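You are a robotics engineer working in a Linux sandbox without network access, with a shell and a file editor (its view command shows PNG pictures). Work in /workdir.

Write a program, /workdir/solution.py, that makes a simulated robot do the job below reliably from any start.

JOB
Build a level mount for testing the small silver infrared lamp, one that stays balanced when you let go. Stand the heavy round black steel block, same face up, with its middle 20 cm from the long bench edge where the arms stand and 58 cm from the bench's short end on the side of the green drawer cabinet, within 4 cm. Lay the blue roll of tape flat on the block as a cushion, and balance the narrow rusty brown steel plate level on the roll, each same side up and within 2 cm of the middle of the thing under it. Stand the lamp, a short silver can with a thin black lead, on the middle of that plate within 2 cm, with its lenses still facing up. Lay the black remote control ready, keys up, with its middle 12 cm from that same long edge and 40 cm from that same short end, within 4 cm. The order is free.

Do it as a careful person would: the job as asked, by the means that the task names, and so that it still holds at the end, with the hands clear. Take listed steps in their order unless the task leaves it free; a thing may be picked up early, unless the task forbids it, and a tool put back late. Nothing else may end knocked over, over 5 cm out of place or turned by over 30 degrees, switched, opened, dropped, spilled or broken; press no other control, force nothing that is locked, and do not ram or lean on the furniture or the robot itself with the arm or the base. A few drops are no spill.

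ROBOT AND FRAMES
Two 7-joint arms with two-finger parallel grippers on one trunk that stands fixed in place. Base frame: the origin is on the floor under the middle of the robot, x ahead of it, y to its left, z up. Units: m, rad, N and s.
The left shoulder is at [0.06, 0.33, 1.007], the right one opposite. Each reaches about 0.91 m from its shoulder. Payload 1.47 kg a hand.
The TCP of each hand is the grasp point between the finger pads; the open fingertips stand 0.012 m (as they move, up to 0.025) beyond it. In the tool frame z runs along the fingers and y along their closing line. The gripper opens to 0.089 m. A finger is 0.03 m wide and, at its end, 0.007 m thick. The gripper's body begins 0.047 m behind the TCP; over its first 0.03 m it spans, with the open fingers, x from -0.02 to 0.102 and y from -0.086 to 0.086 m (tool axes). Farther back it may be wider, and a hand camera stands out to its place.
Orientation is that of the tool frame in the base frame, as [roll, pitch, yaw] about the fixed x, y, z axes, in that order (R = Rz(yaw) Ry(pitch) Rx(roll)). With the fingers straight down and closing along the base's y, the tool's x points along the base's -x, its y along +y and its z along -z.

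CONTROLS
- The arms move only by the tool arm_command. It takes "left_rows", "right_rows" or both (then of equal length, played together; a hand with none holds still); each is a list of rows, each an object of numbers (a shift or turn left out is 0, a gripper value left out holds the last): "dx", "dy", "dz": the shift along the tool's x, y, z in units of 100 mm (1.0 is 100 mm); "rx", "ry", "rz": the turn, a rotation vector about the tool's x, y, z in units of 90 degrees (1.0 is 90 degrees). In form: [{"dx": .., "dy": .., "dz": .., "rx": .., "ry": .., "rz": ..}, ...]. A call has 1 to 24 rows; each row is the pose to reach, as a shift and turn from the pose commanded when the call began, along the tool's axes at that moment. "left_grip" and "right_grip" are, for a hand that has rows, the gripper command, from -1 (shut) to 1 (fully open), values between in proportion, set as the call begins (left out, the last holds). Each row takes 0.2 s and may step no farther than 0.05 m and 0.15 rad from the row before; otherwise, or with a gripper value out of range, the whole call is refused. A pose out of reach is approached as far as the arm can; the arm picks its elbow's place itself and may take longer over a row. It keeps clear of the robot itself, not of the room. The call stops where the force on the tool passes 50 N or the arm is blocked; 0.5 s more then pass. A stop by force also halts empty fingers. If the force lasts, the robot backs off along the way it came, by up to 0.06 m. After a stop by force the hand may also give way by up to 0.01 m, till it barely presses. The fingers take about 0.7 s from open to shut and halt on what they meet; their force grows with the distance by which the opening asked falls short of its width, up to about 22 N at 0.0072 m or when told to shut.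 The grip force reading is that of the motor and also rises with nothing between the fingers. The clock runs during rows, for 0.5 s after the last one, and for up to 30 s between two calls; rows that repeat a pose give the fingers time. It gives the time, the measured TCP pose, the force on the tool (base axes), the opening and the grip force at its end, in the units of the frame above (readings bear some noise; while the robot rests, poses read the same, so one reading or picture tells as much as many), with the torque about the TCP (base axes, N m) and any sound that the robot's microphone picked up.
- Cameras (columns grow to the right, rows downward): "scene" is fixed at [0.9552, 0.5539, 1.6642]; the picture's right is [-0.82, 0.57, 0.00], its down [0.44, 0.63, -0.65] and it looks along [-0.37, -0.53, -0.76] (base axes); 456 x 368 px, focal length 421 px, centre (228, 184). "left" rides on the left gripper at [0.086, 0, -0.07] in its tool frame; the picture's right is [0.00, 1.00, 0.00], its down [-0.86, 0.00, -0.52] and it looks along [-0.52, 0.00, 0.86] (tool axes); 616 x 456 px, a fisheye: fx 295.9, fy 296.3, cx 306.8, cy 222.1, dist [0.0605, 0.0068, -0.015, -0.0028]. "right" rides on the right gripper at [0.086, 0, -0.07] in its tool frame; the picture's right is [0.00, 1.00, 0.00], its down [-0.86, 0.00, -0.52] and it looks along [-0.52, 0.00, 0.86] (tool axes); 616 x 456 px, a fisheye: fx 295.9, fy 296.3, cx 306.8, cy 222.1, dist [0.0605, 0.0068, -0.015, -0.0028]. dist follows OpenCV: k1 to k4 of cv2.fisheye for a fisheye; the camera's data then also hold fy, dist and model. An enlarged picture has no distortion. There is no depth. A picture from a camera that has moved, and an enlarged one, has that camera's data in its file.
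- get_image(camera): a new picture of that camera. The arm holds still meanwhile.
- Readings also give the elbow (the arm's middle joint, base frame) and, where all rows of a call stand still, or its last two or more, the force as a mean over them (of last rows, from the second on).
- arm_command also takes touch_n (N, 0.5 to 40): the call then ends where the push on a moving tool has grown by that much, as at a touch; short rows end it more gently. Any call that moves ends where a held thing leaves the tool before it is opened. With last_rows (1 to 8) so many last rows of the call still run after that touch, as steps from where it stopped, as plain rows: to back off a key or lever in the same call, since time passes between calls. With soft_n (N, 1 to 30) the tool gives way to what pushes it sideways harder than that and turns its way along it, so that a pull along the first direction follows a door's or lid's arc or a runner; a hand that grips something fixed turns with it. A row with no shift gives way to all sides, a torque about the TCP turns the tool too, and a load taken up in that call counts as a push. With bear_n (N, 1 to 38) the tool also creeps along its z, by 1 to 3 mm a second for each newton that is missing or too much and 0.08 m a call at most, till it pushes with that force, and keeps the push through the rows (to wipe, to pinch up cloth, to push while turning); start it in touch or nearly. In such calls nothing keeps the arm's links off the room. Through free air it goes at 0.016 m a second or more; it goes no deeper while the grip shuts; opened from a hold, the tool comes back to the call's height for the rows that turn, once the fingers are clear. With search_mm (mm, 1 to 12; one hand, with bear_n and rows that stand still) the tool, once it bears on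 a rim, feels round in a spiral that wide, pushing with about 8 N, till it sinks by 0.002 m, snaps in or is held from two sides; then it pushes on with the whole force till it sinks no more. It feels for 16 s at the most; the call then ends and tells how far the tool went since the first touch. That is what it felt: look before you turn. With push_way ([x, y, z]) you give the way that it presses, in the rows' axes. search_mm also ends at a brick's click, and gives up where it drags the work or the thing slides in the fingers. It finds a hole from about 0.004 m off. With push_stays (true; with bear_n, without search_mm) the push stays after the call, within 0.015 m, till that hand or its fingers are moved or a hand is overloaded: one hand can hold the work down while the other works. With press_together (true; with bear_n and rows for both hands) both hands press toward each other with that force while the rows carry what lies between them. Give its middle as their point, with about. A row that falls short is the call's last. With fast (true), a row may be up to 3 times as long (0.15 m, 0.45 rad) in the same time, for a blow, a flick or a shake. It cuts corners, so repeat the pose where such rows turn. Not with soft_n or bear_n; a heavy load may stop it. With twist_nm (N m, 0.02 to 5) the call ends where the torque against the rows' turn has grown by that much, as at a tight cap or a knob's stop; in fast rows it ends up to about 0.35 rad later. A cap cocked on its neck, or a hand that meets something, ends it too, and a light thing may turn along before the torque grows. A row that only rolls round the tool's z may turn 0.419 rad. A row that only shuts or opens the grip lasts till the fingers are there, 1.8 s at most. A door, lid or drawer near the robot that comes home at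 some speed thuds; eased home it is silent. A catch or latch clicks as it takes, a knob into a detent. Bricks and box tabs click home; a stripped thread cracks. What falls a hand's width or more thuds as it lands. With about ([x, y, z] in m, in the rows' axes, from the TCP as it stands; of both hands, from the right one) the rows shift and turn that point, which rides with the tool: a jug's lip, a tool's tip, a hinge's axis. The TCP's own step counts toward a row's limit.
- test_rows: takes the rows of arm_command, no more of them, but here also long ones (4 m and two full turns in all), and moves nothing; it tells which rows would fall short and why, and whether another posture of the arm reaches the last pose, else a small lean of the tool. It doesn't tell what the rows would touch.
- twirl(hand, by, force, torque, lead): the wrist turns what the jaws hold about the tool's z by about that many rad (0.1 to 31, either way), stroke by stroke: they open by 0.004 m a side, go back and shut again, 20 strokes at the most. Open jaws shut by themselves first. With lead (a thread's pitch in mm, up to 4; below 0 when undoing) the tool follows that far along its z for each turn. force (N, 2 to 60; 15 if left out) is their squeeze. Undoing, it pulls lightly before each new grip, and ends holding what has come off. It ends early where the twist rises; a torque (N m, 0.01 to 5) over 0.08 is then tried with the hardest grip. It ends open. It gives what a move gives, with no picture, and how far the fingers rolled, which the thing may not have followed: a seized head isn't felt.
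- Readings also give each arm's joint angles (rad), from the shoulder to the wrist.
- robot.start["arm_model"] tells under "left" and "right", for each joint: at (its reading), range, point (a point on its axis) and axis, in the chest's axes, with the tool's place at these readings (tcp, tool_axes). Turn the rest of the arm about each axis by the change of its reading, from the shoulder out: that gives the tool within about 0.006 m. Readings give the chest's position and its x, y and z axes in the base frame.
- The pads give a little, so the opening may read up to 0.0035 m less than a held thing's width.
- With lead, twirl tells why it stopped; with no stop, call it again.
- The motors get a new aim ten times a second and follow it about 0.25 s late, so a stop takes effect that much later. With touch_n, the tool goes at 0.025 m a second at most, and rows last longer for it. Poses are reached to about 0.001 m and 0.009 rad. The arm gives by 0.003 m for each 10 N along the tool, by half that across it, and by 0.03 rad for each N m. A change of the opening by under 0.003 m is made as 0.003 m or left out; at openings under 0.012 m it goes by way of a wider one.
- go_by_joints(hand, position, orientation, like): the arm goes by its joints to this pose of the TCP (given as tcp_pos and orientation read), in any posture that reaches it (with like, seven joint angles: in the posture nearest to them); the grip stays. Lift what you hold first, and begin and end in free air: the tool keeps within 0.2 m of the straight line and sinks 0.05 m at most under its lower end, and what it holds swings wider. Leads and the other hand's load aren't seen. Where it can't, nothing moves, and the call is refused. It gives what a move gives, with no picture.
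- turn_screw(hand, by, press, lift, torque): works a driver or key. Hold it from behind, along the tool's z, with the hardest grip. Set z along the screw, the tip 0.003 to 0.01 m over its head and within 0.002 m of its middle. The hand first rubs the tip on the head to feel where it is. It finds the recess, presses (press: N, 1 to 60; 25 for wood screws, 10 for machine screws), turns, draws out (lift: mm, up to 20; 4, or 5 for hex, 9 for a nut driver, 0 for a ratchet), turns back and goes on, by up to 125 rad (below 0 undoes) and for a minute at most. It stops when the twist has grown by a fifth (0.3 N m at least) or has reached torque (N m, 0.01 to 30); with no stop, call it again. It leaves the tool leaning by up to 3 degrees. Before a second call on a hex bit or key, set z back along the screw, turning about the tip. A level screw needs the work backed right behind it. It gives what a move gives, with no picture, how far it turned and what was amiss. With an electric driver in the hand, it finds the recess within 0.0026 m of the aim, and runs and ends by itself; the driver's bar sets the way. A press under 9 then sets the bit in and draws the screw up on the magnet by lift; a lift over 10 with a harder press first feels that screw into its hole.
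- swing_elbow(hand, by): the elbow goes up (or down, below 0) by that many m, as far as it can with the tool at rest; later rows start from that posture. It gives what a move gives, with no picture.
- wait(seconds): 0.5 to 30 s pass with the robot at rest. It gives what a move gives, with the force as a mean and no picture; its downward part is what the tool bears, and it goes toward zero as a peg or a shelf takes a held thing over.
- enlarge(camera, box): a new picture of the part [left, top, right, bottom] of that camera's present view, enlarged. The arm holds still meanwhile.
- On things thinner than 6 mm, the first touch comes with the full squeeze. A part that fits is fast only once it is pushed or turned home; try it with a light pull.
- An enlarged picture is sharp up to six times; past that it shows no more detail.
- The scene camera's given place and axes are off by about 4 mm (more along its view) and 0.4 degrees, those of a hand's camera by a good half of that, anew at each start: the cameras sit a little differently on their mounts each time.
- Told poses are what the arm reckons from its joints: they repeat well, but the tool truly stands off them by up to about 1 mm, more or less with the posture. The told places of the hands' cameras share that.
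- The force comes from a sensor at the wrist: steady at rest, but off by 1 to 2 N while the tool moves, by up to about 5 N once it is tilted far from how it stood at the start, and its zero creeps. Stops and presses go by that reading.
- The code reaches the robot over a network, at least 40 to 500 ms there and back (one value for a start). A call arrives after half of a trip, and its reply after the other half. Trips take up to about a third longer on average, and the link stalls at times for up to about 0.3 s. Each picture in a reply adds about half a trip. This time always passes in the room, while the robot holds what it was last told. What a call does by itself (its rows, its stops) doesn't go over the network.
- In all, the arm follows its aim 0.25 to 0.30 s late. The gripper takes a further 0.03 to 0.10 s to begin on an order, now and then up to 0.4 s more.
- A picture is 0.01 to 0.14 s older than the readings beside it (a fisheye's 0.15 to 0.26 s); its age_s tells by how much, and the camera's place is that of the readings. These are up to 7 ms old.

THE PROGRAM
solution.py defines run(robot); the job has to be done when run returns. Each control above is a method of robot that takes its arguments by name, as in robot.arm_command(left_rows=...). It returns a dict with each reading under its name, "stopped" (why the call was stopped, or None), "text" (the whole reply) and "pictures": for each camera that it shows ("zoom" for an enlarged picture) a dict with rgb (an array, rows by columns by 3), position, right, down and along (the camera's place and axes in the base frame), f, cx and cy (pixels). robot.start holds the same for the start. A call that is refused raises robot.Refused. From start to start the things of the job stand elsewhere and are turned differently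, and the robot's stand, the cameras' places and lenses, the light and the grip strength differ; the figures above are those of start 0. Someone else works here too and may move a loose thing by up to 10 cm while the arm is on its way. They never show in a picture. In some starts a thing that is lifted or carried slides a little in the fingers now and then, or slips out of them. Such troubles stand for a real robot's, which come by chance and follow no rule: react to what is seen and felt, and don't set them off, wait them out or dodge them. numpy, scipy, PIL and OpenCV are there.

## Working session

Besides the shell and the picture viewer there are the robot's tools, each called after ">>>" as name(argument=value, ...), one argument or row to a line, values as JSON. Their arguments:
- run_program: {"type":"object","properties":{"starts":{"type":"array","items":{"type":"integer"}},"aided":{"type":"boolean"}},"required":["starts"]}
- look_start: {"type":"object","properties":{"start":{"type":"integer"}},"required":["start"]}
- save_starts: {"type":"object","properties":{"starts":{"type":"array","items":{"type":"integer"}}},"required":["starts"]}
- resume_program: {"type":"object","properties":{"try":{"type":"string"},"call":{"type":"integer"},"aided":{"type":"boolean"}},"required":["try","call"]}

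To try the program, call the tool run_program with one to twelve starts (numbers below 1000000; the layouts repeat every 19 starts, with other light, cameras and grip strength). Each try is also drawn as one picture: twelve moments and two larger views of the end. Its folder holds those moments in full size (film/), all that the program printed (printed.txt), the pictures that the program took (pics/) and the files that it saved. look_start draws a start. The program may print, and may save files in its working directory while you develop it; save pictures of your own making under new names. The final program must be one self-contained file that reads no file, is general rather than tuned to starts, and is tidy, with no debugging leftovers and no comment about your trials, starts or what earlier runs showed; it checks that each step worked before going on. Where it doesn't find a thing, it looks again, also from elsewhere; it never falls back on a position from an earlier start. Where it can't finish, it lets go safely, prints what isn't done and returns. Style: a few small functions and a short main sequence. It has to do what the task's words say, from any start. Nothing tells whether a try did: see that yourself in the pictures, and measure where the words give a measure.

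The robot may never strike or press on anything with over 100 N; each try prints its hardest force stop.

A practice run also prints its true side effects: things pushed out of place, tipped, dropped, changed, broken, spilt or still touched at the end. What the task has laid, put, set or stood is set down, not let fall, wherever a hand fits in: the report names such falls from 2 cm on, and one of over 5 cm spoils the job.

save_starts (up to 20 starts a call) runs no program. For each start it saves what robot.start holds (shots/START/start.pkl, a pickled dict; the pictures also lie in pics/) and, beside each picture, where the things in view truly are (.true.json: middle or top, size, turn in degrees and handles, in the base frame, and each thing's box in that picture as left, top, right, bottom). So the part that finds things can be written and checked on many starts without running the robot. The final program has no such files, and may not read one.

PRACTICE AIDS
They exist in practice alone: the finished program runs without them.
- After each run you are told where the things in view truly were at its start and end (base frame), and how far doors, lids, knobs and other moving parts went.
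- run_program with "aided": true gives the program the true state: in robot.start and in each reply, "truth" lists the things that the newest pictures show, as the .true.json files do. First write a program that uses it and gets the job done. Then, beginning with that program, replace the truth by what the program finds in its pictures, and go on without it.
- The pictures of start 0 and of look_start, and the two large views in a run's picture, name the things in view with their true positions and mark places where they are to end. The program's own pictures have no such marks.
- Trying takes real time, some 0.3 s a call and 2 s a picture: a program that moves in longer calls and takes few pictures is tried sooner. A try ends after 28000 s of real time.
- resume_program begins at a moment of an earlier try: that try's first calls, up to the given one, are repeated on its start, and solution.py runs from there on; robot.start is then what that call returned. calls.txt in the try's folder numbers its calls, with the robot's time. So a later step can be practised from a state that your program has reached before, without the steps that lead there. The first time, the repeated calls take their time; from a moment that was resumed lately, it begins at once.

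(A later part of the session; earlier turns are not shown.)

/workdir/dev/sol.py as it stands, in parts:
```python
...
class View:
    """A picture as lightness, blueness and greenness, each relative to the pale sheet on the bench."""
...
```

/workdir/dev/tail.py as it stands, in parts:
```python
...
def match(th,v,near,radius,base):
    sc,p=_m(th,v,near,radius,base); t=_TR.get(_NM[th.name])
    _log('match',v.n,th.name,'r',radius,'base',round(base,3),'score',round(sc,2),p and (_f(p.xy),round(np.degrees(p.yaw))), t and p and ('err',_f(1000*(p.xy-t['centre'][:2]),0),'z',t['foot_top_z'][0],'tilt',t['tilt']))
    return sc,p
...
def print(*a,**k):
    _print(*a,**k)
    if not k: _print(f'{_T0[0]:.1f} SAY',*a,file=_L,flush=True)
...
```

View /workdir/runs/007_start7/film.png

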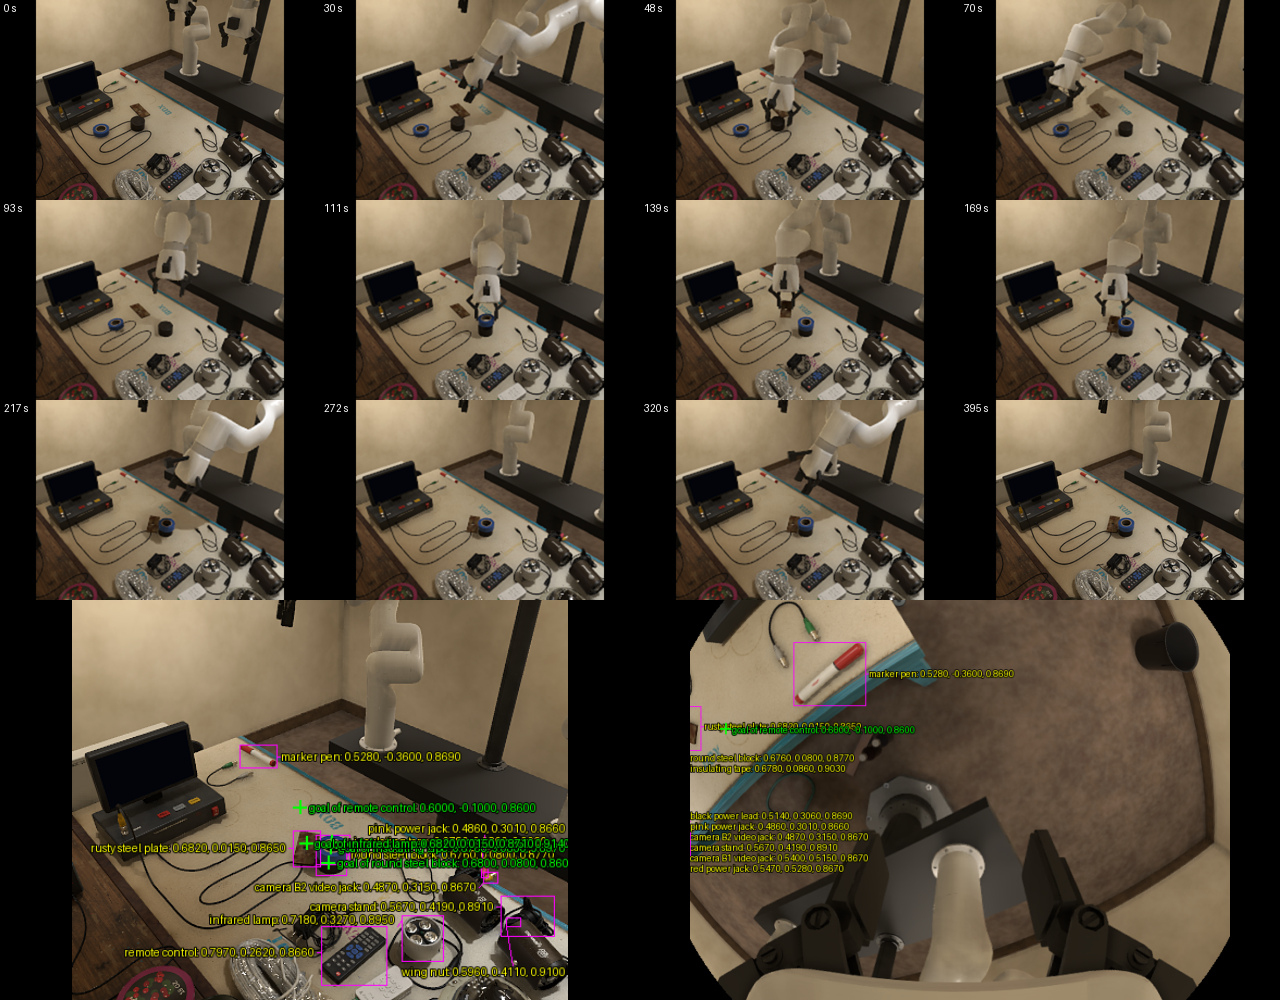

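```bash
cd /workdir && for s in 2 15 3 18; do echo "=== $s"; sed "s/'//g; s/stopped in row.*/STOP/; s/ q \[[^]]*\]//" runs/007_start$s/log.txt | grep -v TEXT | cut -c1-150 | grep -B9 -A4 SAY | grep -v "base 0.91\|base 0.894 score 0.[34]" ; done | head -230
```

```text
=== 2
92.7 PLAN steel plate right yaw/lean/end [36.0, 0.0, 0.0] off 0 lift 0.928 end [0.429, -0.385] cpu 0.0
94.5    r 3 {right_grip: 0.4943820224719102} [0.1951, -0.4094, 1.0115] F [0.1, 0.2, -0.5] w 0.0663  
97.1    r 10  [0.2464, -0.4448, 1.0101] F [0.3, -0.3, -0.3] w 0.0663  
98.1    r 2  [0.246, -0.4448, 0.9389] F [-0.5, -0.2, -0.3] w 0.0663  
98.1 match 19 steel plate r 0.02 base 0.86 score 0.77 ([0.249, -0.445], 37) (err, [-15.0, 2.0], z, 0.86, tilt, 0)
100.2    r 7 {touch_n: 6} [0.2474, -0.4448, 0.9049] F [-0.2, -0.3, -0.4] w 0.0663  
102.0    r 6 {touch_n: 6} [0.2474, -0.4451, 0.8851] F [0.1, 0.1, 0.6] w 0.0663  
103.8    r 3 {right_grip: -1.0} [0.2491, -0.4467, 0.8899] F [-0.3, -1.4, 8.4] w 0.0  
105.8    r 3 {right_grip: 0.4943820224719102} [0.2491, -0.4465, 0.8899] F [0.2, 0.2, -0.2] w 0.066  
105.8 SAY Trying again: the fingers missed the steel plate
107.6    r 6  [0.2495, -0.4454, 1.005] F [0.1, -0.1, -0.3] w 0.066  
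109.0    r 3 {right_grip: 1.0} [0.2495, -0.4454, 1.005] F [0.1, -0.1, 0.0] w 0.0887  
109.8    r 1  [0.249, -0.4455, 1.0103] F [0.0, -0.2, -0.3] w 0.0887  
112.7    r 11  [0.1906, -0.4104, 1.0114] F [0.0, -0.3, -0.6] w 0.0887  
--
218.9    r 7  [0.429, -0.3865, 0.979] F [0.2, -0.1, -2.2] w 0.0608  
219.7    r 1 {touch_n: 4} [0.4294, -0.3866, 0.9772] F [-0.4, -0.2, -1.9] w 0.0608  
222.7    r 18 {touch_n: 3} [0.4289, -0.3865, 0.9642] F [-0.2, -0.4, -2.3] w 0.0608 STOP
224.1    r 3 {right_grip: 0.9101123595505618} [0.4289, -0.3865, 0.9642] F [-0.4, -0.2, -0.8] w 0.0853  
225.9    r 6  [0.4293, -0.3862, 1.0291] F [-0.3, 0.0, -0.3] w 0.0853  
228.6    r 10  [0.3665, -0.3772, 1.1176] F [-0.5, -0.1, -0.9] w 0.0853  
228.6 match 36 infrared lamp r 0.16 base 0.86 score 0.3 ([0.42, -0.355], 20) (err, [-9.0, 30.0], z, 0.931, tilt, 1)
228.6 SAY Done.
230.8    r 4  [0.322, -0.4739, 1.1778] F [-0.4, 0.0, -0.9] w 0.0853  
=== 15
82.0 PLAN steel plate left yaw/lean/end [-55.0, 5.0, 15.0] off 0 lift 0.928 end [0.421, 0.466] cpu 0.0
83.8    l 3 {left_grip: 0.4943820224719102} [0.3173, 0.2978, 1.0129] F [-0.5, 0.1, 0.3] w 0.0663  
85.8    l 7  [0.3861, 0.2892, 1.0093] F [-0.5, 0.1, 0.6] w 0.0663  
86.8    l 2  [0.3844, 0.2881, 0.9412] F [0.0, 0.4, 0.0] w 0.0663  
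86.8 match 17 steel plate r 0.02 base 0.86 score 0.82 ([0.387, 0.287], 126) (err, [0.0, 2.0], z, 0.86, tilt, 0)
89.1    l 8 {touch_n: 6} [0.3868, 0.2878, 0.9054] F [-0.1, 0.2, 0.3] w 0.0663  
90.7    l 5 {touch_n: 6} [0.3862, 0.2879, 0.8859] F [0.0, 0.4, 0.6] w 0.0663  
92.5    l 3 {left_grip: -1.0} [0.3862, 0.2879, 0.8859] F [-0.2, 0.2, 0.5] w 0.0  
94.3    l 3 {left_grip: 0.4943820224719102} [0.3865, 0.288, 0.8863] F [-0.3, 0.1, 0.6] w 0.066  
94.3 SAY Trying again: the fingers missed the steel plate
96.1    l 6  [0.3865, 0.2877, 1.0103] F [-0.1, 0.1, 0.3] w 0.066  
97.5    l 3 {left_grip: 1.0} [0.3867, 0.2878, 1.0101] F [-0.3, 0.1, 0.4] w 0.0887  
99.7    l 8  [0.3208, 0.2959, 1.011] F [-0.1, 0.5, 0.3] w 0.0887  
99.7 match 18 steel plate r 0.16 base 0.86 score 0.7 ([0.453, 0.217], 128) (err, [-0.0, 3.0], z, 0.86, tilt, 0)
--
199.7    l 7  [0.4202, 0.4702, 0.9791] F [-0.6, 0.5, -1.5] w 0.0608  
200.4    l 1 {touch_n: 4} [0.4199, 0.4699, 0.9765] F [-0.7, 0.5, -1.1] w 0.0608  
203.4    l 18 {touch_n: 3} [0.4206, 0.4704, 0.9643] F [-0.7, 0.5, -1.9] w 0.0608 STOP
204.8    l 3 {left_grip: 0.9101123595505618} [0.4206, 0.4704, 0.9643] F [-0.6, 0.5, -0.1] w 0.0853  
206.6    l 6  [0.4201, 0.4707, 1.0294] F [-0.8, 0.4, 0.1] w 0.0853  
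207.8    l 3  [0.3623, 0.4472, 1.1167] F [-0.7, -0.2, 0.4] w 0.0853  
207.8 match 33 infrared lamp r 0.16 base 0.86 score 0.31 ([0.392, 0.463], 16) (err, [-27.0, -7.0], z, 0.931, tilt, 1)
207.8 SAY Done.
209.7    l 2  [0.3236, 0.4731, 1.1777] F [-0.9, 0.1, 0.5] w 0.0853  
=== 3
93.3    l 1  [0.4249, 0.0125, 1.0098] F [-0.1, -0.1, 0.2] w 0.0859  
94.8    l 3 {left_grip: 0.4943820224719102} [0.4249, 0.0125, 1.0098] F [-0.2, 0.0, 0.1] w 0.0661  
97.5    l 10  [0.4572, -0.016, 1.0099] F [-0.3, -0.1, -0.2] w 0.0661  
98.5    l 2  [0.458, -0.0148, 0.9402] F [-0.1, -0.2, 0.8] w 0.0661  
98.5 match 17 steel plate r 0.02 base 0.86 score 0.8 ([0.457, -0.015], 80) (err, [-1.0, 1.0], z, 0.86, tilt, 0)
100.9    l 8 {touch_n: 6} [0.4571, -0.0158, 0.9041] F [0.2, -0.2, 0.3] w 0.0661  
102.5    l 5 {touch_n: 6} [0.4579, -0.0155, 0.884] F [-0.2, 0.0, -0.2] w 0.0661  
104.1    l 3 {left_grip: -1.0} [0.457, -0.0154, 0.8844] F [-0.3, 0.1, -0.2] w 0.0429  
105.6    l 6  [0.4577, -0.0151, 0.9367] F [-0.4, 0.2, -0.1] w 0.0 STOP
105.6 SAY Trying again: carrying the steel plate failed (STOP
107.0    l 4  [0.4573, -0.0149, 1.0098] F [-0.5, 0.3, -0.3] w 0.0  
108.8    l 3 {left_grip: 1.0} [0.4576, -0.0149, 1.0104] F [-0.3, 0.1, 0.0] w 0.0889  
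111.4    l 10  [0.4242, 0.0145, 1.0096] F [-0.4, 0.3, -0.2] w 0.0889  
112.2    l 1  [0.4234, 0.0139, 0.9998] F [-0.2, 0.0, 0.1] w 0.0889  
--
115.1 PLAN steel plate left yaw/lean/end [-99.0, 0.0, -30.0] off 0 lift 0.928 end [0.583, 0.129] cpu 0.1
116.8    l 3 {left_grip: 0.4943820224719102} [0.5427, 0.1445, 1.0455] F [0.0, 0.1, -0.1] w 0.0661  
120.2    l 13  [0.4592, -0.0166, 1.0095] F [-0.3, -0.1, 0.1] w 0.0661  
121.2    l 2  [0.4588, -0.0153, 0.9403] F [-0.2, 0.1, 0.1] w 0.0661  
121.2 match 20 steel plate r 0.02 base 0.86 score 0.8 ([0.458, -0.017], 81) (err, [-1.0, -1.0], z, 0.86, tilt, 0)
123.6    l 8 {touch_n: 6} [0.4582, -0.0171, 0.9043] F [-0.1, -0.1, 0.3] w 0.0661  
125.2    l 5 {touch_n: 6} [0.4583, -0.0168, 0.8853] F [0.2, 0.1, 1.4] w 0.0661  
127.0    l 3 {left_grip: -1.0} [0.4595, -0.0178, 0.8902] F [-0.1, 0.6, 9.5] w 0.0  
129.3    l 3 {left_grip: 0.4943820224719102} [0.46, -0.0178, 0.8901] F [-0.2, -0.1, 0.0] w 0.0661  
129.3 SAY Trying again: the fingers missed the steel plate
130.9    l 5  [0.458, -0.016, 1.0039] F [0.1, -0.1, -0.3] w 0.0661  
132.3    l 3 {left_grip: 1.0} [0.458, -0.0161, 1.0041] F [-0.1, 0.1, -0.1] w 0.0889  
133.1    l 1  [0.4588, -0.0161, 1.0105] F [-0.1, -0.1, -0.1] w 0.0889  
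135.9    l 10  [0.4245, 0.0128, 1.0095] F [0.0, 0.1, 0.2] w 0.0889  
--
140.3 PLAN steel plate left yaw/lean/end [-102.0, 0.0, -30.0] off 0 lift 0.928 end [0.581, 0.129] cpu 0.1
142.2    l 3 {left_grip: 0.4943820224719102} [0.544, 0.1437, 1.0455] F [0.1, 0.1, 0.0] w 0.0661  
145.5    l 13  [0.4854, -0.0411, 1.0096] F [0.0, 0.3, 0.6] w 0.0661  
146.6    l 2  [0.4846, -0.0415, 0.9387] F [0.1, 0.0, -0.3] w 0.0661  
146.6 match 23 steel plate r 0.02 base 0.86 score 0.83 ([0.483, -0.043], 77) (err, [-2.0, -1.0], z, 0.86, tilt, 0)
148.8    l 7 {touch_n: 6} [0.484, -0.0417, 0.9043] F [-0.3, 0.0, 0.1] w 0.0661  
151.2    l 5 {touch_n: 6} [0.4837, -0.0414, 0.8856] F [-0.1, 0.0, 0.1] w 0.0661  
152.9    l 3 {left_grip: -1.0} [0.4836, -0.0413, 0.8857] F [-0.5, 0.4, 0.2] w 0.0429  
154.0    l 6  [0.4835, -0.0425, 0.9216] F [-0.4, 0.1, 0.1] w 0.0019 STOP
154.0 SAY Trying again: carrying the steel plate failed (STOP
155.6    l 4  [0.4835, -0.0424, 1.0101] F [-0.1, -0.1, 0.0] w 0.0  
157.4    l 3 {left_grip: 1.0} [0.4835, -0.0424, 1.0101] F [-0.3, 0.0, 0.1] w 0.0889  
160.0    l 10  [0.4521, -0.015, 1.0101] F [0.1, 0.1, 0.1] w 0.0889  
161.0    l 1  [0.4526, -0.0154, 0.9981] F [-0.2, -0.1, 0.2] w 0.0889  
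--
165.9    l 3 {left_grip: 0.4943820224719102} [0.5421, 0.1443, 1.0449] F [0.0, 0.0, 0.0] w 0.0661  
169.2    l 13  [0.4845, -0.0439, 1.0097] F [-0.3, 0.4, 0.0] w 0.0661  
170.3    l 2  [0.4851, -0.0436, 0.9395] F [-0.1, 0.4, -0.5] w 0.0661  
170.3 match 26 steel plate r 0.02 base 0.86 score 0.84 ([0.483, -0.045], 80) (err, [-2.0, -2.0], z, 0.86, tilt, 0)
172.7    l 7 {touch_n: 6} [0.4844, -0.0437, 0.905] F [-0.3, -0.1, 0.2] w 0.0661  
174.5    l 6 {touch_n: 6} [0.4839, -0.0441, 0.8847] F [-0.1, 0.0, 0.1] w 0.0661  
176.1    l 3 {left_grip: -1.0} [0.4839, -0.0441, 0.8849] F [-0.4, -0.1, 0.4] w 0.0429  
177.9    l 6  [0.484, -0.0441, 0.9521] F [-0.2, -0.1, -1.6] w 0.0429  
179.1    l 13  [0.4856, -0.0079, 0.952] F [0.0, 0.2, 0.0] w 0.0076 STOP
179.1 SAY Trying again: carrying the steel plate failed (STOP
180.3    l 3  [0.4855, -0.0079, 1.0102] F [-0.4, -0.2, -0.4] w 0.0  
182.1    l 3 {left_grip: 1.0} [0.4856, -0.008, 1.0101] F [-0.3, -0.1, -0.2] w 0.0889  
184.3    l 8  [0.4519, 0.0184, 1.0103] F [0.0, -0.3, 0.1] w 0.0889  
185.1    l 1  [0.4521, 0.0194, 0.9981] F [-0.5, -0.1, -0.2] w 0.0889  
--
292.0    l 7  [0.5806, 0.1283, 0.9785] F [0.1, 0.4, -1.4] w 0.0608  
292.8    l 1 {touch_n: 4} [0.5806, 0.1282, 0.9761] F [-0.3, 0.0, -1.5] w 0.0608  
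295.6    l 17 {touch_n: 3} [0.5805, 0.1286, 0.9649] F [-0.3, -0.3, -1.3] w 0.0608 STOP
297.3    l 3 {left_grip: 0.9101123595505618} [0.5805, 0.1285, 0.9649] F [-0.1, -0.2, 0.2] w 0.0851  
299.1    l 6  [0.5801, 0.1283, 1.03] F [-0.1, -0.4, 0.0] w 0.0851  
300.7    l 5  [0.5416, 0.1431, 1.1061] F [0.3, -0.5, 0.3] w 0.0851  
300.7 match 41 infrared lamp r 0.16 base 0.86 score 0.27 ([0.595, 0.115], 38) (err, [16.0, -15.0], z, 0.931, tilt, 0)
300.7 SAY Done.
304.5    l 11  [0.3237, 0.4742, 1.1776] F [-0.1, -0.1, 0.2] w 0.0851  
=== 18
116.2    r 1  [0.5253, -0.1313, 1.0102] F [0.3, 0.4, 0.4] w 0.0864  
117.8    r 3 {right_grip: 0.4943820224719102} [0.5254, -0.1314, 1.0103] F [0.2, 0.4, 0.2] w 0.0664  
120.7    r 9  [0.564, -0.1166, 1.0096] F [0.0, 0.1, -0.1] w 0.0664  
121.9    r 2  [0.5627, -0.1164, 0.9423] F [0.1, 0.4, 0.3] w 0.0664  
121.9 match 17 steel plate r 0.02 base 0.86 score 0.82 ([0.563, -0.116], 81) (err, [-0.0, 3.0], z, 0.86, tilt, 0)
124.8    r 8 {touch_n: 6} [0.5631, -0.1174, 0.9066] F [0.0, 0.2, 0.0] w 0.0664  
126.6    r 5 {touch_n: 6} [0.5633, -0.1175, 0.8864] F [0.0, 0.3, -0.1] w 0.0664  
128.7    r 3 {right_grip: -1.0} [0.5626, -0.117, 0.8875] F [-0.3, 0.0, 1.0] w 0.0  
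130.7    r 3 {right_grip: 0.4943820224719102} [0.5635, -0.1171, 0.8871] F [-0.1, 0.5, 0.1] w 0.0664  
130.7 SAY Trying again: the fingers missed the steel plate
132.7    r 6  [0.5631, -0.117, 1.0099] F [-0.2, 0.4, 0.1] w 0.0664  
134.6    r 3 {right_grip: 1.0} [0.5632, -0.1172, 1.0101] F [-0.1, 0.3, 0.0] w 0.0883  
137.2    r 9  [0.5251, -0.1311, 1.01] F [0.2, -0.1, -0.3] w 0.0883  
138.3    r 1  [0.5255, -0.1312, 0.9979] F [-0.1, 0.5, 0.1] w 0.0883  
--
152.0    r 15  [0.3224, -0.4726, 1.1766] F [-0.3, 0.6, 0.4] w 0.0883  
153.8    l 3 {left_grip: 0.4943820224719102} [0.3228, 0.4734, 1.1778] F [0.9, -0.5, -0.4] w 0.0659  
159.0    l 18  [0.4989, -0.0507, 1.0123] F [0.4, -0.6, -0.7] w 0.0659  
161.0    l 2  [0.4993, -0.0519, 0.9404] F [0.3, -0.5, -0.5] w 0.0659  
161.0 match 21 steel plate r 0.02 base 0.86 score 0.84 ([0.499, -0.055], 91) (err, [0.0, 1.0], z, 0.86, tilt, 0)
163.7    l 7 {touch_n: 6} [0.4991, -0.0528, 0.9054] F [0.7, -0.1, -0.7] w 0.0659  
165.6    l 5 {touch_n: 6} [0.4993, -0.0522, 0.8859] F [0.3, -0.4, -0.2] w 0.0659  
167.8    l 3 {left_grip: -1.0} [0.4997, -0.0531, 0.8879] F [-0.7, 0.7, 3.0] w 0.0428  
169.0    l 6  [0.4989, -0.0514, 0.917] F [0.7, 0.0, -0.5] w 0.0 STOP
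169.0 SAY Trying again: carrying the steel plate failed (STOP
170.6    l 4  [0.4989, -0.0518, 1.0095] F [0.5, -0.1, -0.7] w 0.0  
172.7    l 3 {left_grip: 1.0} [0.4987, -0.0515, 1.0098] F [0.3, -0.3, -0.9] w 0.0888  
175.3    l 8  [0.4682, -0.0239, 1.0104] F [0.5, -0.1, -0.1] w 0.0888  
176.3    l 1  [0.468, -0.0246, 0.9977] F [0.3, 0.1, -0.3] w 0.0888  
--
228.9    r 10  [0.3242, -0.4754, 1.1758] F [-0.2, 0.5, 0.3] w 0.0883  
230.8    l 3 {left_grip: 0.2808988764044944} [0.3232, 0.4731, 1.1774] F [0.5, -0.9, -0.4] w 0.0568  
235.0    l 13  [0.7201, 0.2115, 1.012] F [0.2, -0.5, -0.4] w 0.0568  
237.0    l 2  [0.7226, 0.2121, 0.9419] F [0.2, -0.6, -0.3] w 0.0568  
237.0 match 29 remote control r 0.02 base 0.86 score 0.85 ([0.749, 0.212], 0) (err, [2.0, 0.0], z, 0.86, tilt, 0)
239.6    l 6 {touch_n: 6} [0.7222, 0.2114, 0.9143] F [0.2, -0.5, -0.3] w 0.0568  
241.8    l 7 {touch_n: 6} [0.7225, 0.2126, 0.8883] F [0.3, -0.7, 0.0] w 0.0568  
243.4    l 3 {left_grip: -1.0} [0.7227, 0.2128, 0.8889] F [-0.3, -0.5, 1.4] w 0.0392  
245.1    l 7  [0.7221, 0.2124, 0.9357] F [0.1, -0.8, -0.5] w 0.0 STOP
245.1 SAY Trying again: carrying the remote control failed (STOP
246.8    l 4  [0.7218, 0.2128, 1.0102] F [0.3, -0.5, -0.4] w 0.0  
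248.8    l 3 {left_grip: 1.0} [0.7218, 0.2129, 1.0102] F [0.4, -0.5, -0.5] w 0.0888  
250.4    l 4  [0.6834, 0.2183, 1.0099] F [0.4, -0.5, -0.3] w 0.0888  
251.4    l 1  [0.6844, 0.2195, 1.0041] F [0.6, -0.5, -0.3] w 0.0888  
--
325.6    l 2  [0.6986, 0.2846, 1.0111] F [0.4, -0.6, -0.4] w 0.0888  
327.0    l 3 {left_grip: 0.9101123595505618} [0.6986, 0.2845, 1.011] F [0.1, -0.3, -0.3] w 0.0848  
329.2    l 7  [0.6702, 0.2774, 1.0106] F [0.1, -0.2, 0.0] w 0.0848  
330.5    l 2  [0.6694, 0.2768, 0.9594] F [0.1, -0.2, -0.1] w 0.0848  
330.5 match 37 infrared lamp r 0.02 base 0.86 score 0.7 ([0.669, 0.278], 60) (err, [1.0, 1.0], z, 0.873, tilt, 0)
332.2    l 2 {touch_n: 6} [0.669, 0.2764, 0.9507] F [-0.3, -0.1, -0.3] w 0.0848  
335.4    l 12 {touch_n: 6} [0.6693, 0.2776, 0.9056] F [0.3, -0.4, 0.1] w 0.0848  
337.3    l 3 {left_grip: -1.0} [0.6693, 0.2779, 0.9061] F [0.4, -0.2, 0.1] w 0.0672  
338.9    l 3 {left_grip: 0.9101123595505618} [0.6693, 0.2779, 0.9061] F [0.3, -0.2, 0.0] w 0.0853  
338.9 SAY Trying again: the fingers missed the infrared lamp
340.8    l 5  [0.6698, 0.2782, 1.0094] F [0.5, -0.1, 0.0] w 0.0853  
344.0    l 11  [0.6295, 0.2799, 1.0475] F [0.5, -0.4, -0.1] w 0.0853  
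344.0 match 38 infrared lamp r 0.16 base 0.86 score 0.66 ([0.67, 0.277], 60) (err, [2.0, 1.0], z, 0.873, tilt, 0)
--
355.9    l 2  [0.6983, 0.2857, 1.0093] F [0.6, 0.3, -0.4] w 0.0853  
357.4    l 3 {left_grip: 0.9101123595505618} [0.6983, 0.2853, 1.0099] F [0.1, -0.1, -0.5] w 0.0853  
359.6    l 7  [0.6702, 0.2773, 1.0101] F [0.3, -0.1, -0.2] w 0.0853  
360.8    l 2  [0.669, 0.2773, 0.9609] F [0.4, -0.4, -0.1] w 0.0853  
360.8 match 41 infrared lamp r 0.02 base 0.86 score 0.71 ([0.67, 0.277], 60) (err, [2.0, 1.0], z, 0.873, tilt, 0)
362.8    l 3 {touch_n: 6} [0.6701, 0.2765, 0.9492] F [0.3, -0.1, 0.1] w 0.0853  
365.8    l 11 {touch_n: 6} [0.6702, 0.2762, 0.9061] F [0.2, -0.1, -0.2] w 0.0853  
367.4    l 3 {left_grip: -1.0} [0.67, 0.2762, 0.9068] F [0.2, -0.2, -0.3] w 0.0668  
369.0    l 3 {left_grip: 0.9101123595505618} [0.67, 0.2762, 0.9067] F [0.1, -0.2, -0.3] w 0.0853  
369.0 SAY Trying again: the fingers missed the infrared lamp
370.8    l 5  [0.6696, 0.2759, 1.0093] F [0.7, -0.1, -0.9] w 0.0853  
373.9    l 11  [0.6293, 0.2802, 1.0471] F [0.5, -0.1, -0.5] w 0.0853  
373.9 match 42 infrared lamp r 0.16 base 0.86 score 0.69 ([0.671, 0.275], 58) (err, [1.0, -1.0], z, 0.873, tilt, 0)
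--
406.2    l 7  [0.6313, 0.0302, 0.9803] F [0.3, 0.5, -2.1] w 0.0608  
407.3    l 1 {touch_n: 4} [0.6317, 0.0292, 0.9771] F [-0.3, 0.1, -2.7] w 0.0608  
410.6    l 17 {touch_n: 3} [0.6331, 0.0299, 0.9658] F [0.3, 0.0, -0.3] w 0.0608 STOP
412.2    l 3 {left_grip: 0.9101123595505618} [0.6331, 0.0299, 0.9658] F [0.3, 0.0, -0.7] w 0.0853  
414.2    l 6  [0.6328, 0.0304, 1.0312] F [0.0, -0.1, -0.7] w 0.0853  
416.0    l 4  [0.5979, 0.0476, 1.1047] F [0.3, -0.4, -0.7] w 0.0853  
416.0 match 47 infrared lamp r 0.16 base 0.86 score 0.31 ([0.617, 0.049], 36) (err, [-15.0, 17.0], z, 0.931, tilt, 1)
416.0 SAY Done.
420.7    l 13  [0.3214, 0.4734, 1.1781] F [0.1, -0.7, -0.1] w 0.0853  
```

```bash
cd /workdir && for s in 3 7 18 4 9; do echo "=== $s"; sed "s/'//g; s/stopped in row.*/STOP/; s/ q \[[^]]*\]//" runs/007_start$s/log.txt | grep -v TEXT | cut -c1-120 | grep "PLAN\|grip: -1\|touch_n: 3\|SAY" | head -32; done; grep -h -A1 "left the tool" runs/007_start3/log.txt | head -4 | cut -c1-600
```

```text
=== 3
31.1 PLAN steel block left yaw/lean/end [-15.0, 30.0, -15.0] off 0 lift 0.905 end [0.579, 0.133] cpu 0.1
43.2    l 3 {left_grip: -1.0} [0.7961, 0.1058, 0.8955] F [0.2, 0.0, 0.1] w 0.0574  
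53.5    l 18 {touch_n: 3} [0.5735, 0.1339, 0.8952] F [-0.1, 0.0, -6.3] w 0.0574 STOP
62.8 PLAN roll of tape left yaw/lean/end [-30.0, 5.0, -30.0] off 0 lift 0.909 end [0.579, 0.132] cpu 0.3
73.3    l 3 {left_grip: -1.0} [0.6343, -0.0081, 0.8876] F [-0.2, 0.0, 0.1] w 0.0616  
83.5    l 17 {touch_n: 3} [0.5795, 0.132, 0.92] F [-0.2, 0.1, -0.3] w 0.0612 STOP
92.1 PLAN steel plate left yaw/lean/end [-99.0, 0.0, -30.0] off 0 lift 0.928 end [0.581, 0.13] cpu 0.1
104.1    l 3 {left_grip: -1.0} [0.457, -0.0154, 0.8844] F [-0.3, 0.1, -0.2] w 0.0429  
105.6 SAY Trying again: carrying the steel plate failed (STOP
115.1 PLAN steel plate left yaw/lean/end [-99.0, 0.0, -30.0] off 0 lift 0.928 end [0.583, 0.129] cpu 0.1
127.0    l 3 {left_grip: -1.0} [0.4595, -0.0178, 0.8902] F [-0.1, 0.6, 9.5] w 0.0  
129.3 SAY Trying again: the fingers missed the steel plate
140.3 PLAN steel plate left yaw/lean/end [-102.0, 0.0, -30.0] off 0 lift 0.928 end [0.581, 0.129] cpu 0.1
152.9    l 3 {left_grip: -1.0} [0.4836, -0.0413, 0.8857] F [-0.5, 0.4, 0.2] w 0.0429  
154.0 SAY Trying again: carrying the steel plate failed (STOP
164.2 PLAN steel plate left yaw/lean/end [-101.0, 0.0, -30.0] off 0 lift 0.928 end [0.581, 0.129] cpu 0.1
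176.1    l 3 {left_grip: -1.0} [0.4839, -0.0441, 0.8849] F [-0.4, -0.1, 0.4] w 0.0429  
179.1 SAY Trying again: carrying the steel plate failed (STOP
187.7 PLAN steel plate left yaw/lean/end [-86.0, 0.0, -30.0] off 0 lift 0.928 end [0.582, 0.131] cpu 0.1
199.0    l 3 {left_grip: -1.0} [0.4947, -0.0242, 0.8844] F [-0.2, -0.1, -0.1] w 0.0429  
208.7    l 17 {touch_n: 3} [0.5823, 0.131, 0.9414] F [-0.5, 0.0, -1.4] w 0.0429 STOP
223.9 PLAN remote control left yaw/lean/end [-0.0, 0.0, -30.0] off -0.024 lift 0.934 end [0.498, -0.047] cpu 0.2
235.6    l 3 {left_grip: -1.0} [0.6738, 0.3095, 0.8858] F [-0.4, -0.3, 0.2] w 0.0391  
251.1    l 18 {touch_n: 3} [0.4772, -0.035, 0.8862] F [-0.1, -0.2, 0.5] w 0.0391 STOP
272.6 PLAN infrared lamp left yaw/lean/end [-30.0, 0.0, -30.0] off 0 lift 0.934 end [0.582, 0.131] cpu 0.0
284.7    l 3 {left_grip: -1.0} [0.6191, 0.3746, 0.9061] F [-0.3, 0.1, 2.7] w 0.0608  
295.6    l 17 {touch_n: 3} [0.5805, 0.1286, 0.9649] F [-0.3, -0.3, -1.3] w 0.0608 STOP
300.7 SAY Done.
=== 7
31.9 PLAN steel block right yaw/lean/end [30.0, 25.0, 30.0] off 0 lift 0.905 end [0.676, 0.08] cpu 0.1
49.8    r 3 {right_grip: -1.0} [0.7335, -0.0157, 0.8966] F [1.9, -1.5, 0.1] w 0.058  
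59.6    r 17 {touch_n: 3} [0.6722, 0.0783, 0.8963] F [0.3, 0.6, -5.2] w 0.058 STOP
71.4 PLAN roll of tape right yaw/lean/end [15.0, 50.0, 15.0] off 0 lift 0.909 end [0.675, 0.082] cpu 0.1
80.9    r 3 {right_grip: -1.0} [0.8555, -0.0891, 0.891] F [0.5, -0.2, 0.1] w 0.0611  
84.6 SAY Trying again: carrying the roll of tape failed (STOP
93.4 PLAN roll of tape right yaw/lean/end [45.0, 40.0, 45.0] off 0 lift 0.909 end [0.675, 0.082] cpu 0.1
104.8    r 3 {right_grip: -1.0} [0.7958, -0.0821, 0.8909] F [0.1, -0.8, 0.1] w 0.0611  
114.9    r 18 {touch_n: 3} [0.6711, 0.0792, 0.9245] F [0.2, -0.4, 0.5] w 0.0611 STOP
123.1 PLAN steel plate right yaw/lean/end [80.0, 25.0, 45.0] off 0 lift 0.928 end [0.675, 0.083] cpu 0.0
135.2    r 3 {right_grip: -1.0} [0.6638, -0.0988, 0.8892] F [-0.2, 0.0, 0.2] w 0.0428  
141.4 SAY Trying again: carrying the steel plate failed (STOP
154.9 PLAN steel plate right yaw/lean/end [40.0, 35.0, 40.0] off 0 lift 0.928 end [0.674, 0.086] cpu 0.1
172.3 SAY Trying again: a finger met something beside the steel plate
184.8 PLAN steel plate right yaw/lean/end [40.0, 40.0, 41.0] off 0 lift 0.928 end [0.675, 0.09] cpu 0.1
202.2 SAY Trying again: a finger met something beside the steel plate
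214.6 PLAN roll of tape left yaw/lean/end [-15.0, 5.0, -15.0] off 0 lift 0.909 end [0.675, 0.083] cpu 0.2
226.8    l 3 {left_grip: -1.0} [0.6755, 0.092, 0.9216] F [0.1, 0.6, 1.7] w 0.0601  
232.7    l 18 {touch_n: 3} [0.6743, 0.0828, 0.9218] F [0.2, 0.6, 0.6] w 0.0601 STOP
240.0 PLAN steel plate right yaw/lean/end [42.0, 40.0, 42.0] off 0 lift 0.928 end [0.676, 0.087] cpu 0.1
256.2 SAY Trying again: a finger met something beside the steel plate
268.0 PLAN steel plate right yaw/lean/end [41.0, 40.0, 40.0] off 0 lift 0.928 end [0.678, 0.091] cpu 0.1
285.1 SAY Trying again: a finger met something beside the steel plate
297.1 PLAN roll of tape left yaw/lean/end [-15.0, 10.0, -15.0] off 0 lift 0.909 end [0.675, 0.083] cpu 0.1
307.2    l 3 {left_grip: -1.0} [0.6773, 0.0924, 0.9223] F [0.2, 0.6, 0.3] w 0.0601  
313.0    l 18 {touch_n: 3} [0.6742, 0.0824, 0.9225] F [-0.1, 0.6, 0.8] w 0.0601 STOP
319.9 PLAN steel plate right yaw/lean/end [41.0, 40.0, 41.0] off 0 lift 0.928 end [0.673, 0.086] cpu 0.1
337.5 SAY Trying again: a finger met something beside the steel plate
350.0 PLAN roll of tape left yaw/lean/end [-15.0, 5.0, -15.0] off 0 lift 0.909 end [0.675, 0.083] cpu 0.2
360.7    l 3 {left_grip: -1.0} [0.6735, 0.0925, 0.9217] F [0.4, 0.3, 0.5] w 0.0601  
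366.6    l 17 {touch_n: 3} [0.6746, 0.0831, 0.9216] F [0.6, 0.4, 1.2] w 0.0601 STOP
373.8 PLAN steel plate right yaw/lean/end [42.0, 25.0, 42.0] off 0 lift 0.928 end [0.676, 0.086] cpu 0.1
=== 18
33.6 PLAN steel block right yaw/lean/end [15.0, 40.0, 15.0] off 0 lift 0.905 end [0.627, 0.029] cpu 0.1
54.1    r 3 {right_grip: -1.0} [0.8148, -0.0632, 0.8973] F [0.2, 0.2, 1.7] w 0.0573  
66.4    r 18 {touch_n: 3} [0.6204, 0.0273, 0.8972] F [-0.3, -0.1, -5.6] w 0.0573 STOP
79.1 PLAN roll of tape right yaw/lean/end [15.0, 50.0, 15.0] off 0 lift 0.909 end [0.628, 0.03] cpu 0.0
91.3    r 3 {right_grip: -1.0} [0.8814, -0.1253, 0.8911] F [0.1, 0.3, 0.7] w 0.0603  
104.3    r 18 {touch_n: 3} [0.622, 0.0298, 0.9239] F [0.2, 0.3, 1.3] w 0.0603 STOP
114.4 PLAN steel plate right yaw/lean/end [81.0, 10.0, 45.0] off 0 lift 0.928 end [0.63, 0.033] cpu 0.1
128.7    r 3 {right_grip: -1.0} [0.5626, -0.117, 0.8875] F [-0.3, 0.0, 1.0] w 0.0  
130.7 SAY Trying again: the fingers missed the steel plate
146.7 PLAN steel plate left yaw/lean/end [-89.0, 5.0, -45.0] off 0 lift 0.928 end [0.63, 0.033] cpu 0.1
167.8    l 3 {left_grip: -1.0} [0.4997, -0.0531, 0.8879] F [-0.7, 0.7, 3.0] w 0.0428  
169.0 SAY Trying again: carrying the steel plate failed (STOP
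179.6 PLAN steel plate left yaw/lean/end [-89.0, 5.0, -45.0] off 0 lift 0.928 end [0.629, 0.031] cpu 0.1
192.5    l 3 {left_grip: -1.0} [0.5022, -0.0517, 0.8865] F [0.4, -0.5, -0.6] w 0.0428  
203.7    l 17 {touch_n: 3} [0.6309, 0.0301, 0.9395] F [0.3, -0.3, 0.0] w 0.0428 STOP
225.4 PLAN remote control left yaw/lean/end [0.0, 10.0, -30.0] off -0.024 lift 0.934 end [0.546, -0.151] cpu 0.2
243.4    l 3 {left_grip: -1.0} [0.7227, 0.2128, 0.8889] F [-0.3, -0.5, 1.4] w 0.0392  
245.1 SAY Trying again: carrying the remote control failed (STOP
260.0 PLAN remote control left yaw/lean/end [-1.0, 10.0, -30.0] off -0.024 lift 0.934 end [0.546, -0.151] cpu 0.2
277.2    l 3 {left_grip: -1.0} [0.7225, 0.2141, 0.8891] F [-0.4, -0.5, 4.5] w 0.0392  
293.4    l 17 {touch_n: 3} [0.5232, -0.138, 0.8894] F [0.4, -0.4, -0.1] w 0.0392 STOP
323.8 PLAN infrared lamp left yaw/lean/end [60.0, 0.0, 60.0] off 0 lift 0.934 end [0.634, 0.031] cpu 0.0
337.3    l 3 {left_grip: -1.0} [0.6693, 0.2779, 0.9061] F [0.4, -0.2, 0.1] w 0.0672  
338.9 SAY Trying again: the fingers missed the infrared lamp
354.1 PLAN infrared lamp left yaw/lean/end [60.0, 0.0, 60.0] off 0 lift 0.934 end [0.634, 0.031] cpu 0.0
367.4    l 3 {left_grip: -1.0} [0.67, 0.2762, 0.9068] F [0.2, -0.2, -0.3] w 0.0668  
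369.0 SAY Trying again: the fingers missed the infrared lamp
385.1 PLAN infrared lamp left yaw/lean/end [-33.0, 5.0, -32.0] off 0 lift 0.934 end [0.634, 0.031] cpu 0.0
398.8    l 3 {left_grip: -1.0} [0.6716, 0.2749, 0.9073] F [-0.1, 0.1, -0.2] w 0.0608  
410.6    l 17 {touch_n: 3} [0.6331, 0.0299, 0.9658] F [0.3, 0.0, -0.3] w 0.0608 STOP
416.0 SAY Done.
=== 4
34.7 PLAN steel block right yaw/lean/end [15.0, 10.0, 15.0] off 0 lift 0.905 end [0.629, -0.021] cpu 0.2
46.2    r 3 {right_grip: -1.0} [0.7191, -0.1736, 0.8944] F [-1.0, -1.1, 2.3] w 0.0588  
56.5    r 17 {touch_n: 3} [0.6273, -0.0212, 0.8934] F [-0.2, -0.5, -5.3] w 0.0575 STOP
67.2 PLAN roll of tape right yaw/lean/end [15.0, 50.0, 15.0] off 0 lift 0.909 end [0.63, -0.02] cpu 0.0
79.3    r 3 {right_grip: -1.0} [0.8826, -0.0717, 0.8904] F [-0.3, -0.5, 0.1] w 0.0616  
94.3    r 17 {touch_n: 3} [0.6209, -0.0204, 0.918] F [-0.3, -0.5, -0.1] w 0.0616 STOP
103.6 PLAN steel plate right yaw/lean/end [81.0, 5.0, 45.0] off 0 lift 0.928 end [0.631, -0.018] cpu 0.1
115.8    r 3 {right_grip: -1.0} [0.526, -0.2526, 0.8864] F [0.0, -1.0, -0.3] w 0.0428  
128.4    r 18 {touch_n: 3} [0.6311, -0.0212, 0.9392] F [-0.1, -0.2, 0.7] w 0.0428 STOP
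152.3 PLAN remote control left yaw/lean/end [-88.0, 20.0, -60.0] off 0 lift 0.934 end [0.548, -0.201] cpu 0.3
168.2    l 3 {left_grip: -1.0} [0.6212, 0.0909, 0.8902] F [0.5, 0.0, -0.1] w 0.0392  
181.5    l 17 {touch_n: 3} [0.5468, -0.1978, 0.8906] F [0.3, 0.0, 0.5] w 0.0392 STOP
208.0 PLAN infrared lamp left yaw/lean/end [-30.0, 10.0, -30.0] off 0 lift 0.934 end [0.633, -0.022] cpu 0.0
220.7    l 3 {left_grip: -1.0} [0.6712, 0.2265, 0.9084] F [0.6, -0.1, -0.2] w 0.0608  
231.6    l 18 {touch_n: 3} [0.6311, -0.0203, 0.9675] F [0.4, -0.3, -1.9] w 0.0608 STOP
236.4 SAY Done.
=== 9
30.3 PLAN steel block right yaw/lean/end [15.0, 35.0, 30.0] off 0 lift 0.905 end [0.577, 0.029] cpu 0.1
49.0    r 3 {right_grip: -1.0} [0.7968, -0.058, 0.8964] F [0.6, 0.6, -0.1] w 0.0567  
61.2    r 18 {touch_n: 3} [0.5728, 0.0269, 0.8928] F [0.0, 0.1, -6.0] w 0.0567 STOP
71.3 PLAN roll of tape right yaw/lean/end [30.0, 0.0, 30.0] off 0 lift 0.909 end [0.581, 0.031] cpu 0.2
81.9    r 3 {right_grip: -1.0} [0.6704, -0.1655, 0.8872] F [0.0, -0.1, 0.0] w 0.0605  
92.0    r 18 {touch_n: 3} [0.5826, 0.0309, 0.9211] F [0.5, -0.1, 0.6] w 0.0605 STOP
101.2 PLAN steel plate right yaw/lean/end [80.0, 0.0, 45.0] off 0 lift 0.928 end [0.583, 0.031] cpu 0.1
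114.2    r 3 {right_grip: -1.0} [0.5854, -0.2187, 0.8853] F [0.2, -0.1, -0.1] w 0.0428  
124.6    r 17 {touch_n: 3} [0.5823, 0.0316, 0.9377] F [0.2, 0.1, -0.2] w 0.0428 STOP
149.1 PLAN remote control left yaw/lean/end [-0.0, 0.0, -30.0] off -0.024 lift 0.934 end [0.497, -0.151] cpu 0.2
166.2    l 3 {left_grip: -1.0} [0.6718, 0.2079, 0.8867] F [-0.1, 0.0, 0.1] w 0.0391  
183.0    l 18 {touch_n: 3} [0.4755, -0.1395, 0.8869] F [-0.1, -0.1, 0.5] w 0.0391 STOP
211.5 PLAN infrared lamp left yaw/lean/end [-28.0, 0.0, -28.0] off 0 lift 0.934 end [0.578, 0.028] cpu 0.0
224.1    l 3 {left_grip: -1.0} [0.6166, 0.2715, 0.9061] F [-0.2, -0.4, -0.1] w 0.0608  
234.9    l 18 {touch_n: 3} [0.578, 0.0264, 0.965] F [-0.2, 0.0, -1.3] w 0.0608 STOP
240.2 SAY Done.
105.6    l 6  [0.4577, -0.0151, 0.9367] F [-0.4, 0.2, -0.1] w 0.0 q [1.2, 0.2, -0.5, 1.9, 0.1, 1.1, -1.1] stopped in row 5 (left hand): the held thing left the tool; the commanded pose is now the measured one 
105.6 TEXT ["left joints allow a turn about the tool's z of: [1.92, -4.712]", 'stopped in row 5 (left hand): the held thing left the tool; the commanded pose is now the measured one']
105.6 SAY Trying again: carrying the steel plate failed (stopped in row 5 (left hand): the held thing left the tool; the commanded pose is now the measured one)
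107.0    l 4  [0.4573, -0.0149, 1.0098] F [-0.5, 0.3, -0.3] w 0.0 q [1.2, 0.2, -0.5, 1.7, 0.1, 1.3, -1.1]  
```

```bash
cd /workdir && cat > dev/t9.py <<'E'
import sys,pickle,glob,numpy as np,cv2,re
sys.path.insert(0,'dev'); import sol as S
NM={'round steel block':S.BLOCK,'insulating tape':S.TAPE,'rusty steel plate':S.PLATE,'remote control':S.REMOTE,'infrared lamp':S.LAMP}
ims=[]
for d in sorted(glob.glob('runs/007_*')):
    V=pickle.load(open(d+'/views.pkl','rb'))
    for l in open(d+'/log.txt'):
        m=re.search(r'match (\d+) (.*) r 0.03 ',l)
        if not m: continue
        n=int(m[1]); p,parts,tr=V[n]
        held={'steel block':'insulating tape','roll of tape':'rusty steel plate','steel plate':'infrared lamp'}[m[2]]
        t=tr[held]; th=NM[held]; base=t['foot_top_z'][1]-th.height
        v=S.View(p,parts)
        sc,po=S.match(th,v,np.array(t['centre'][:2])+0.01,0.05,base)
        print(d[-7:],n,held,round(base,3),round(sc,2),po and np.round(1000*(po.xy-t['centre'][:2])))
        if d.endswith(('start3','start4')): ims.append(p['rgb'][...,::-1])
cv2.imwrite('dev/h.png',cv2.resize(np.vstack([np.hstack(ims[:3]),np.hstack(ims[3:6])]),None,fx=.7,fy=.7))
E
python3 dev/t9.py
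```

```text
start11 14 insulating tape 0.916 0.48 [ 2. -3.]
start11 18 rusty steel plate 0.928 0.42 [2. 1.]
start11 19 rusty steel plate 0.928 0.39 [ 0. -1.]
start11 29 infrared lamp 0.936 0.45 [ 4. -3.]
start15 14 insulating tape 0.91 0.5 [-2.  4.]
start15 22 rusty steel plate 0.927 0.47 [-3.  1.]
start15 32 infrared lamp 0.936 0.39 [8. 2.]
start18 14 insulating tape 0.914 0.5 [-1.  2.]
start18 25 rusty steel plate 0.927 0.49 [0. 1.]
start18 46 infrared lamp 0.934 0.48 [ 4. -2.]
_start2 16 insulating tape 0.915 0.44 [5. 1.]
_start2 24 rusty steel plate 0.928 0.4 [2. 1.]
_start2 25 rusty steel plate 0.928 0.4 [3. 0.]
_start2 35 infrared lamp 0.936 0.4 [  3. -11.]
_start3 14 insulating tape 0.918 0.0 None
_start3 30 rusty steel plate 0.927 0.42 [-3. -1.]
_start3 40 infrared lamp 0.933 0.44 [ 2. -4.]
_start4 14 insulating tape 0.92 0.44 [2. 1.]
_start4 15 insulating tape 0.918 0.47 [0. 1.]
_start4 19 rusty steel plate 0.927 0.38 [2. 0.]
_start4 20 rusty steel plate 0.928 0.39 [2. 1.]
_start4 30 infrared lamp 0.936 0.44 [ 8. -4.]
_start7 18 insulating tape 0.917 0.49 [ 1. -2.]
_start7 22 rusty steel plate 0.928 0.42 [0. 3.]
_start9 14 insulating tape 0.908 0.53 [2. 0.]
_start9 18 rusty steel plate 0.928 0.41 [3. 1.]
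_start9 28 infrared lamp 0.936 0.43 [ 1. -6.]
```

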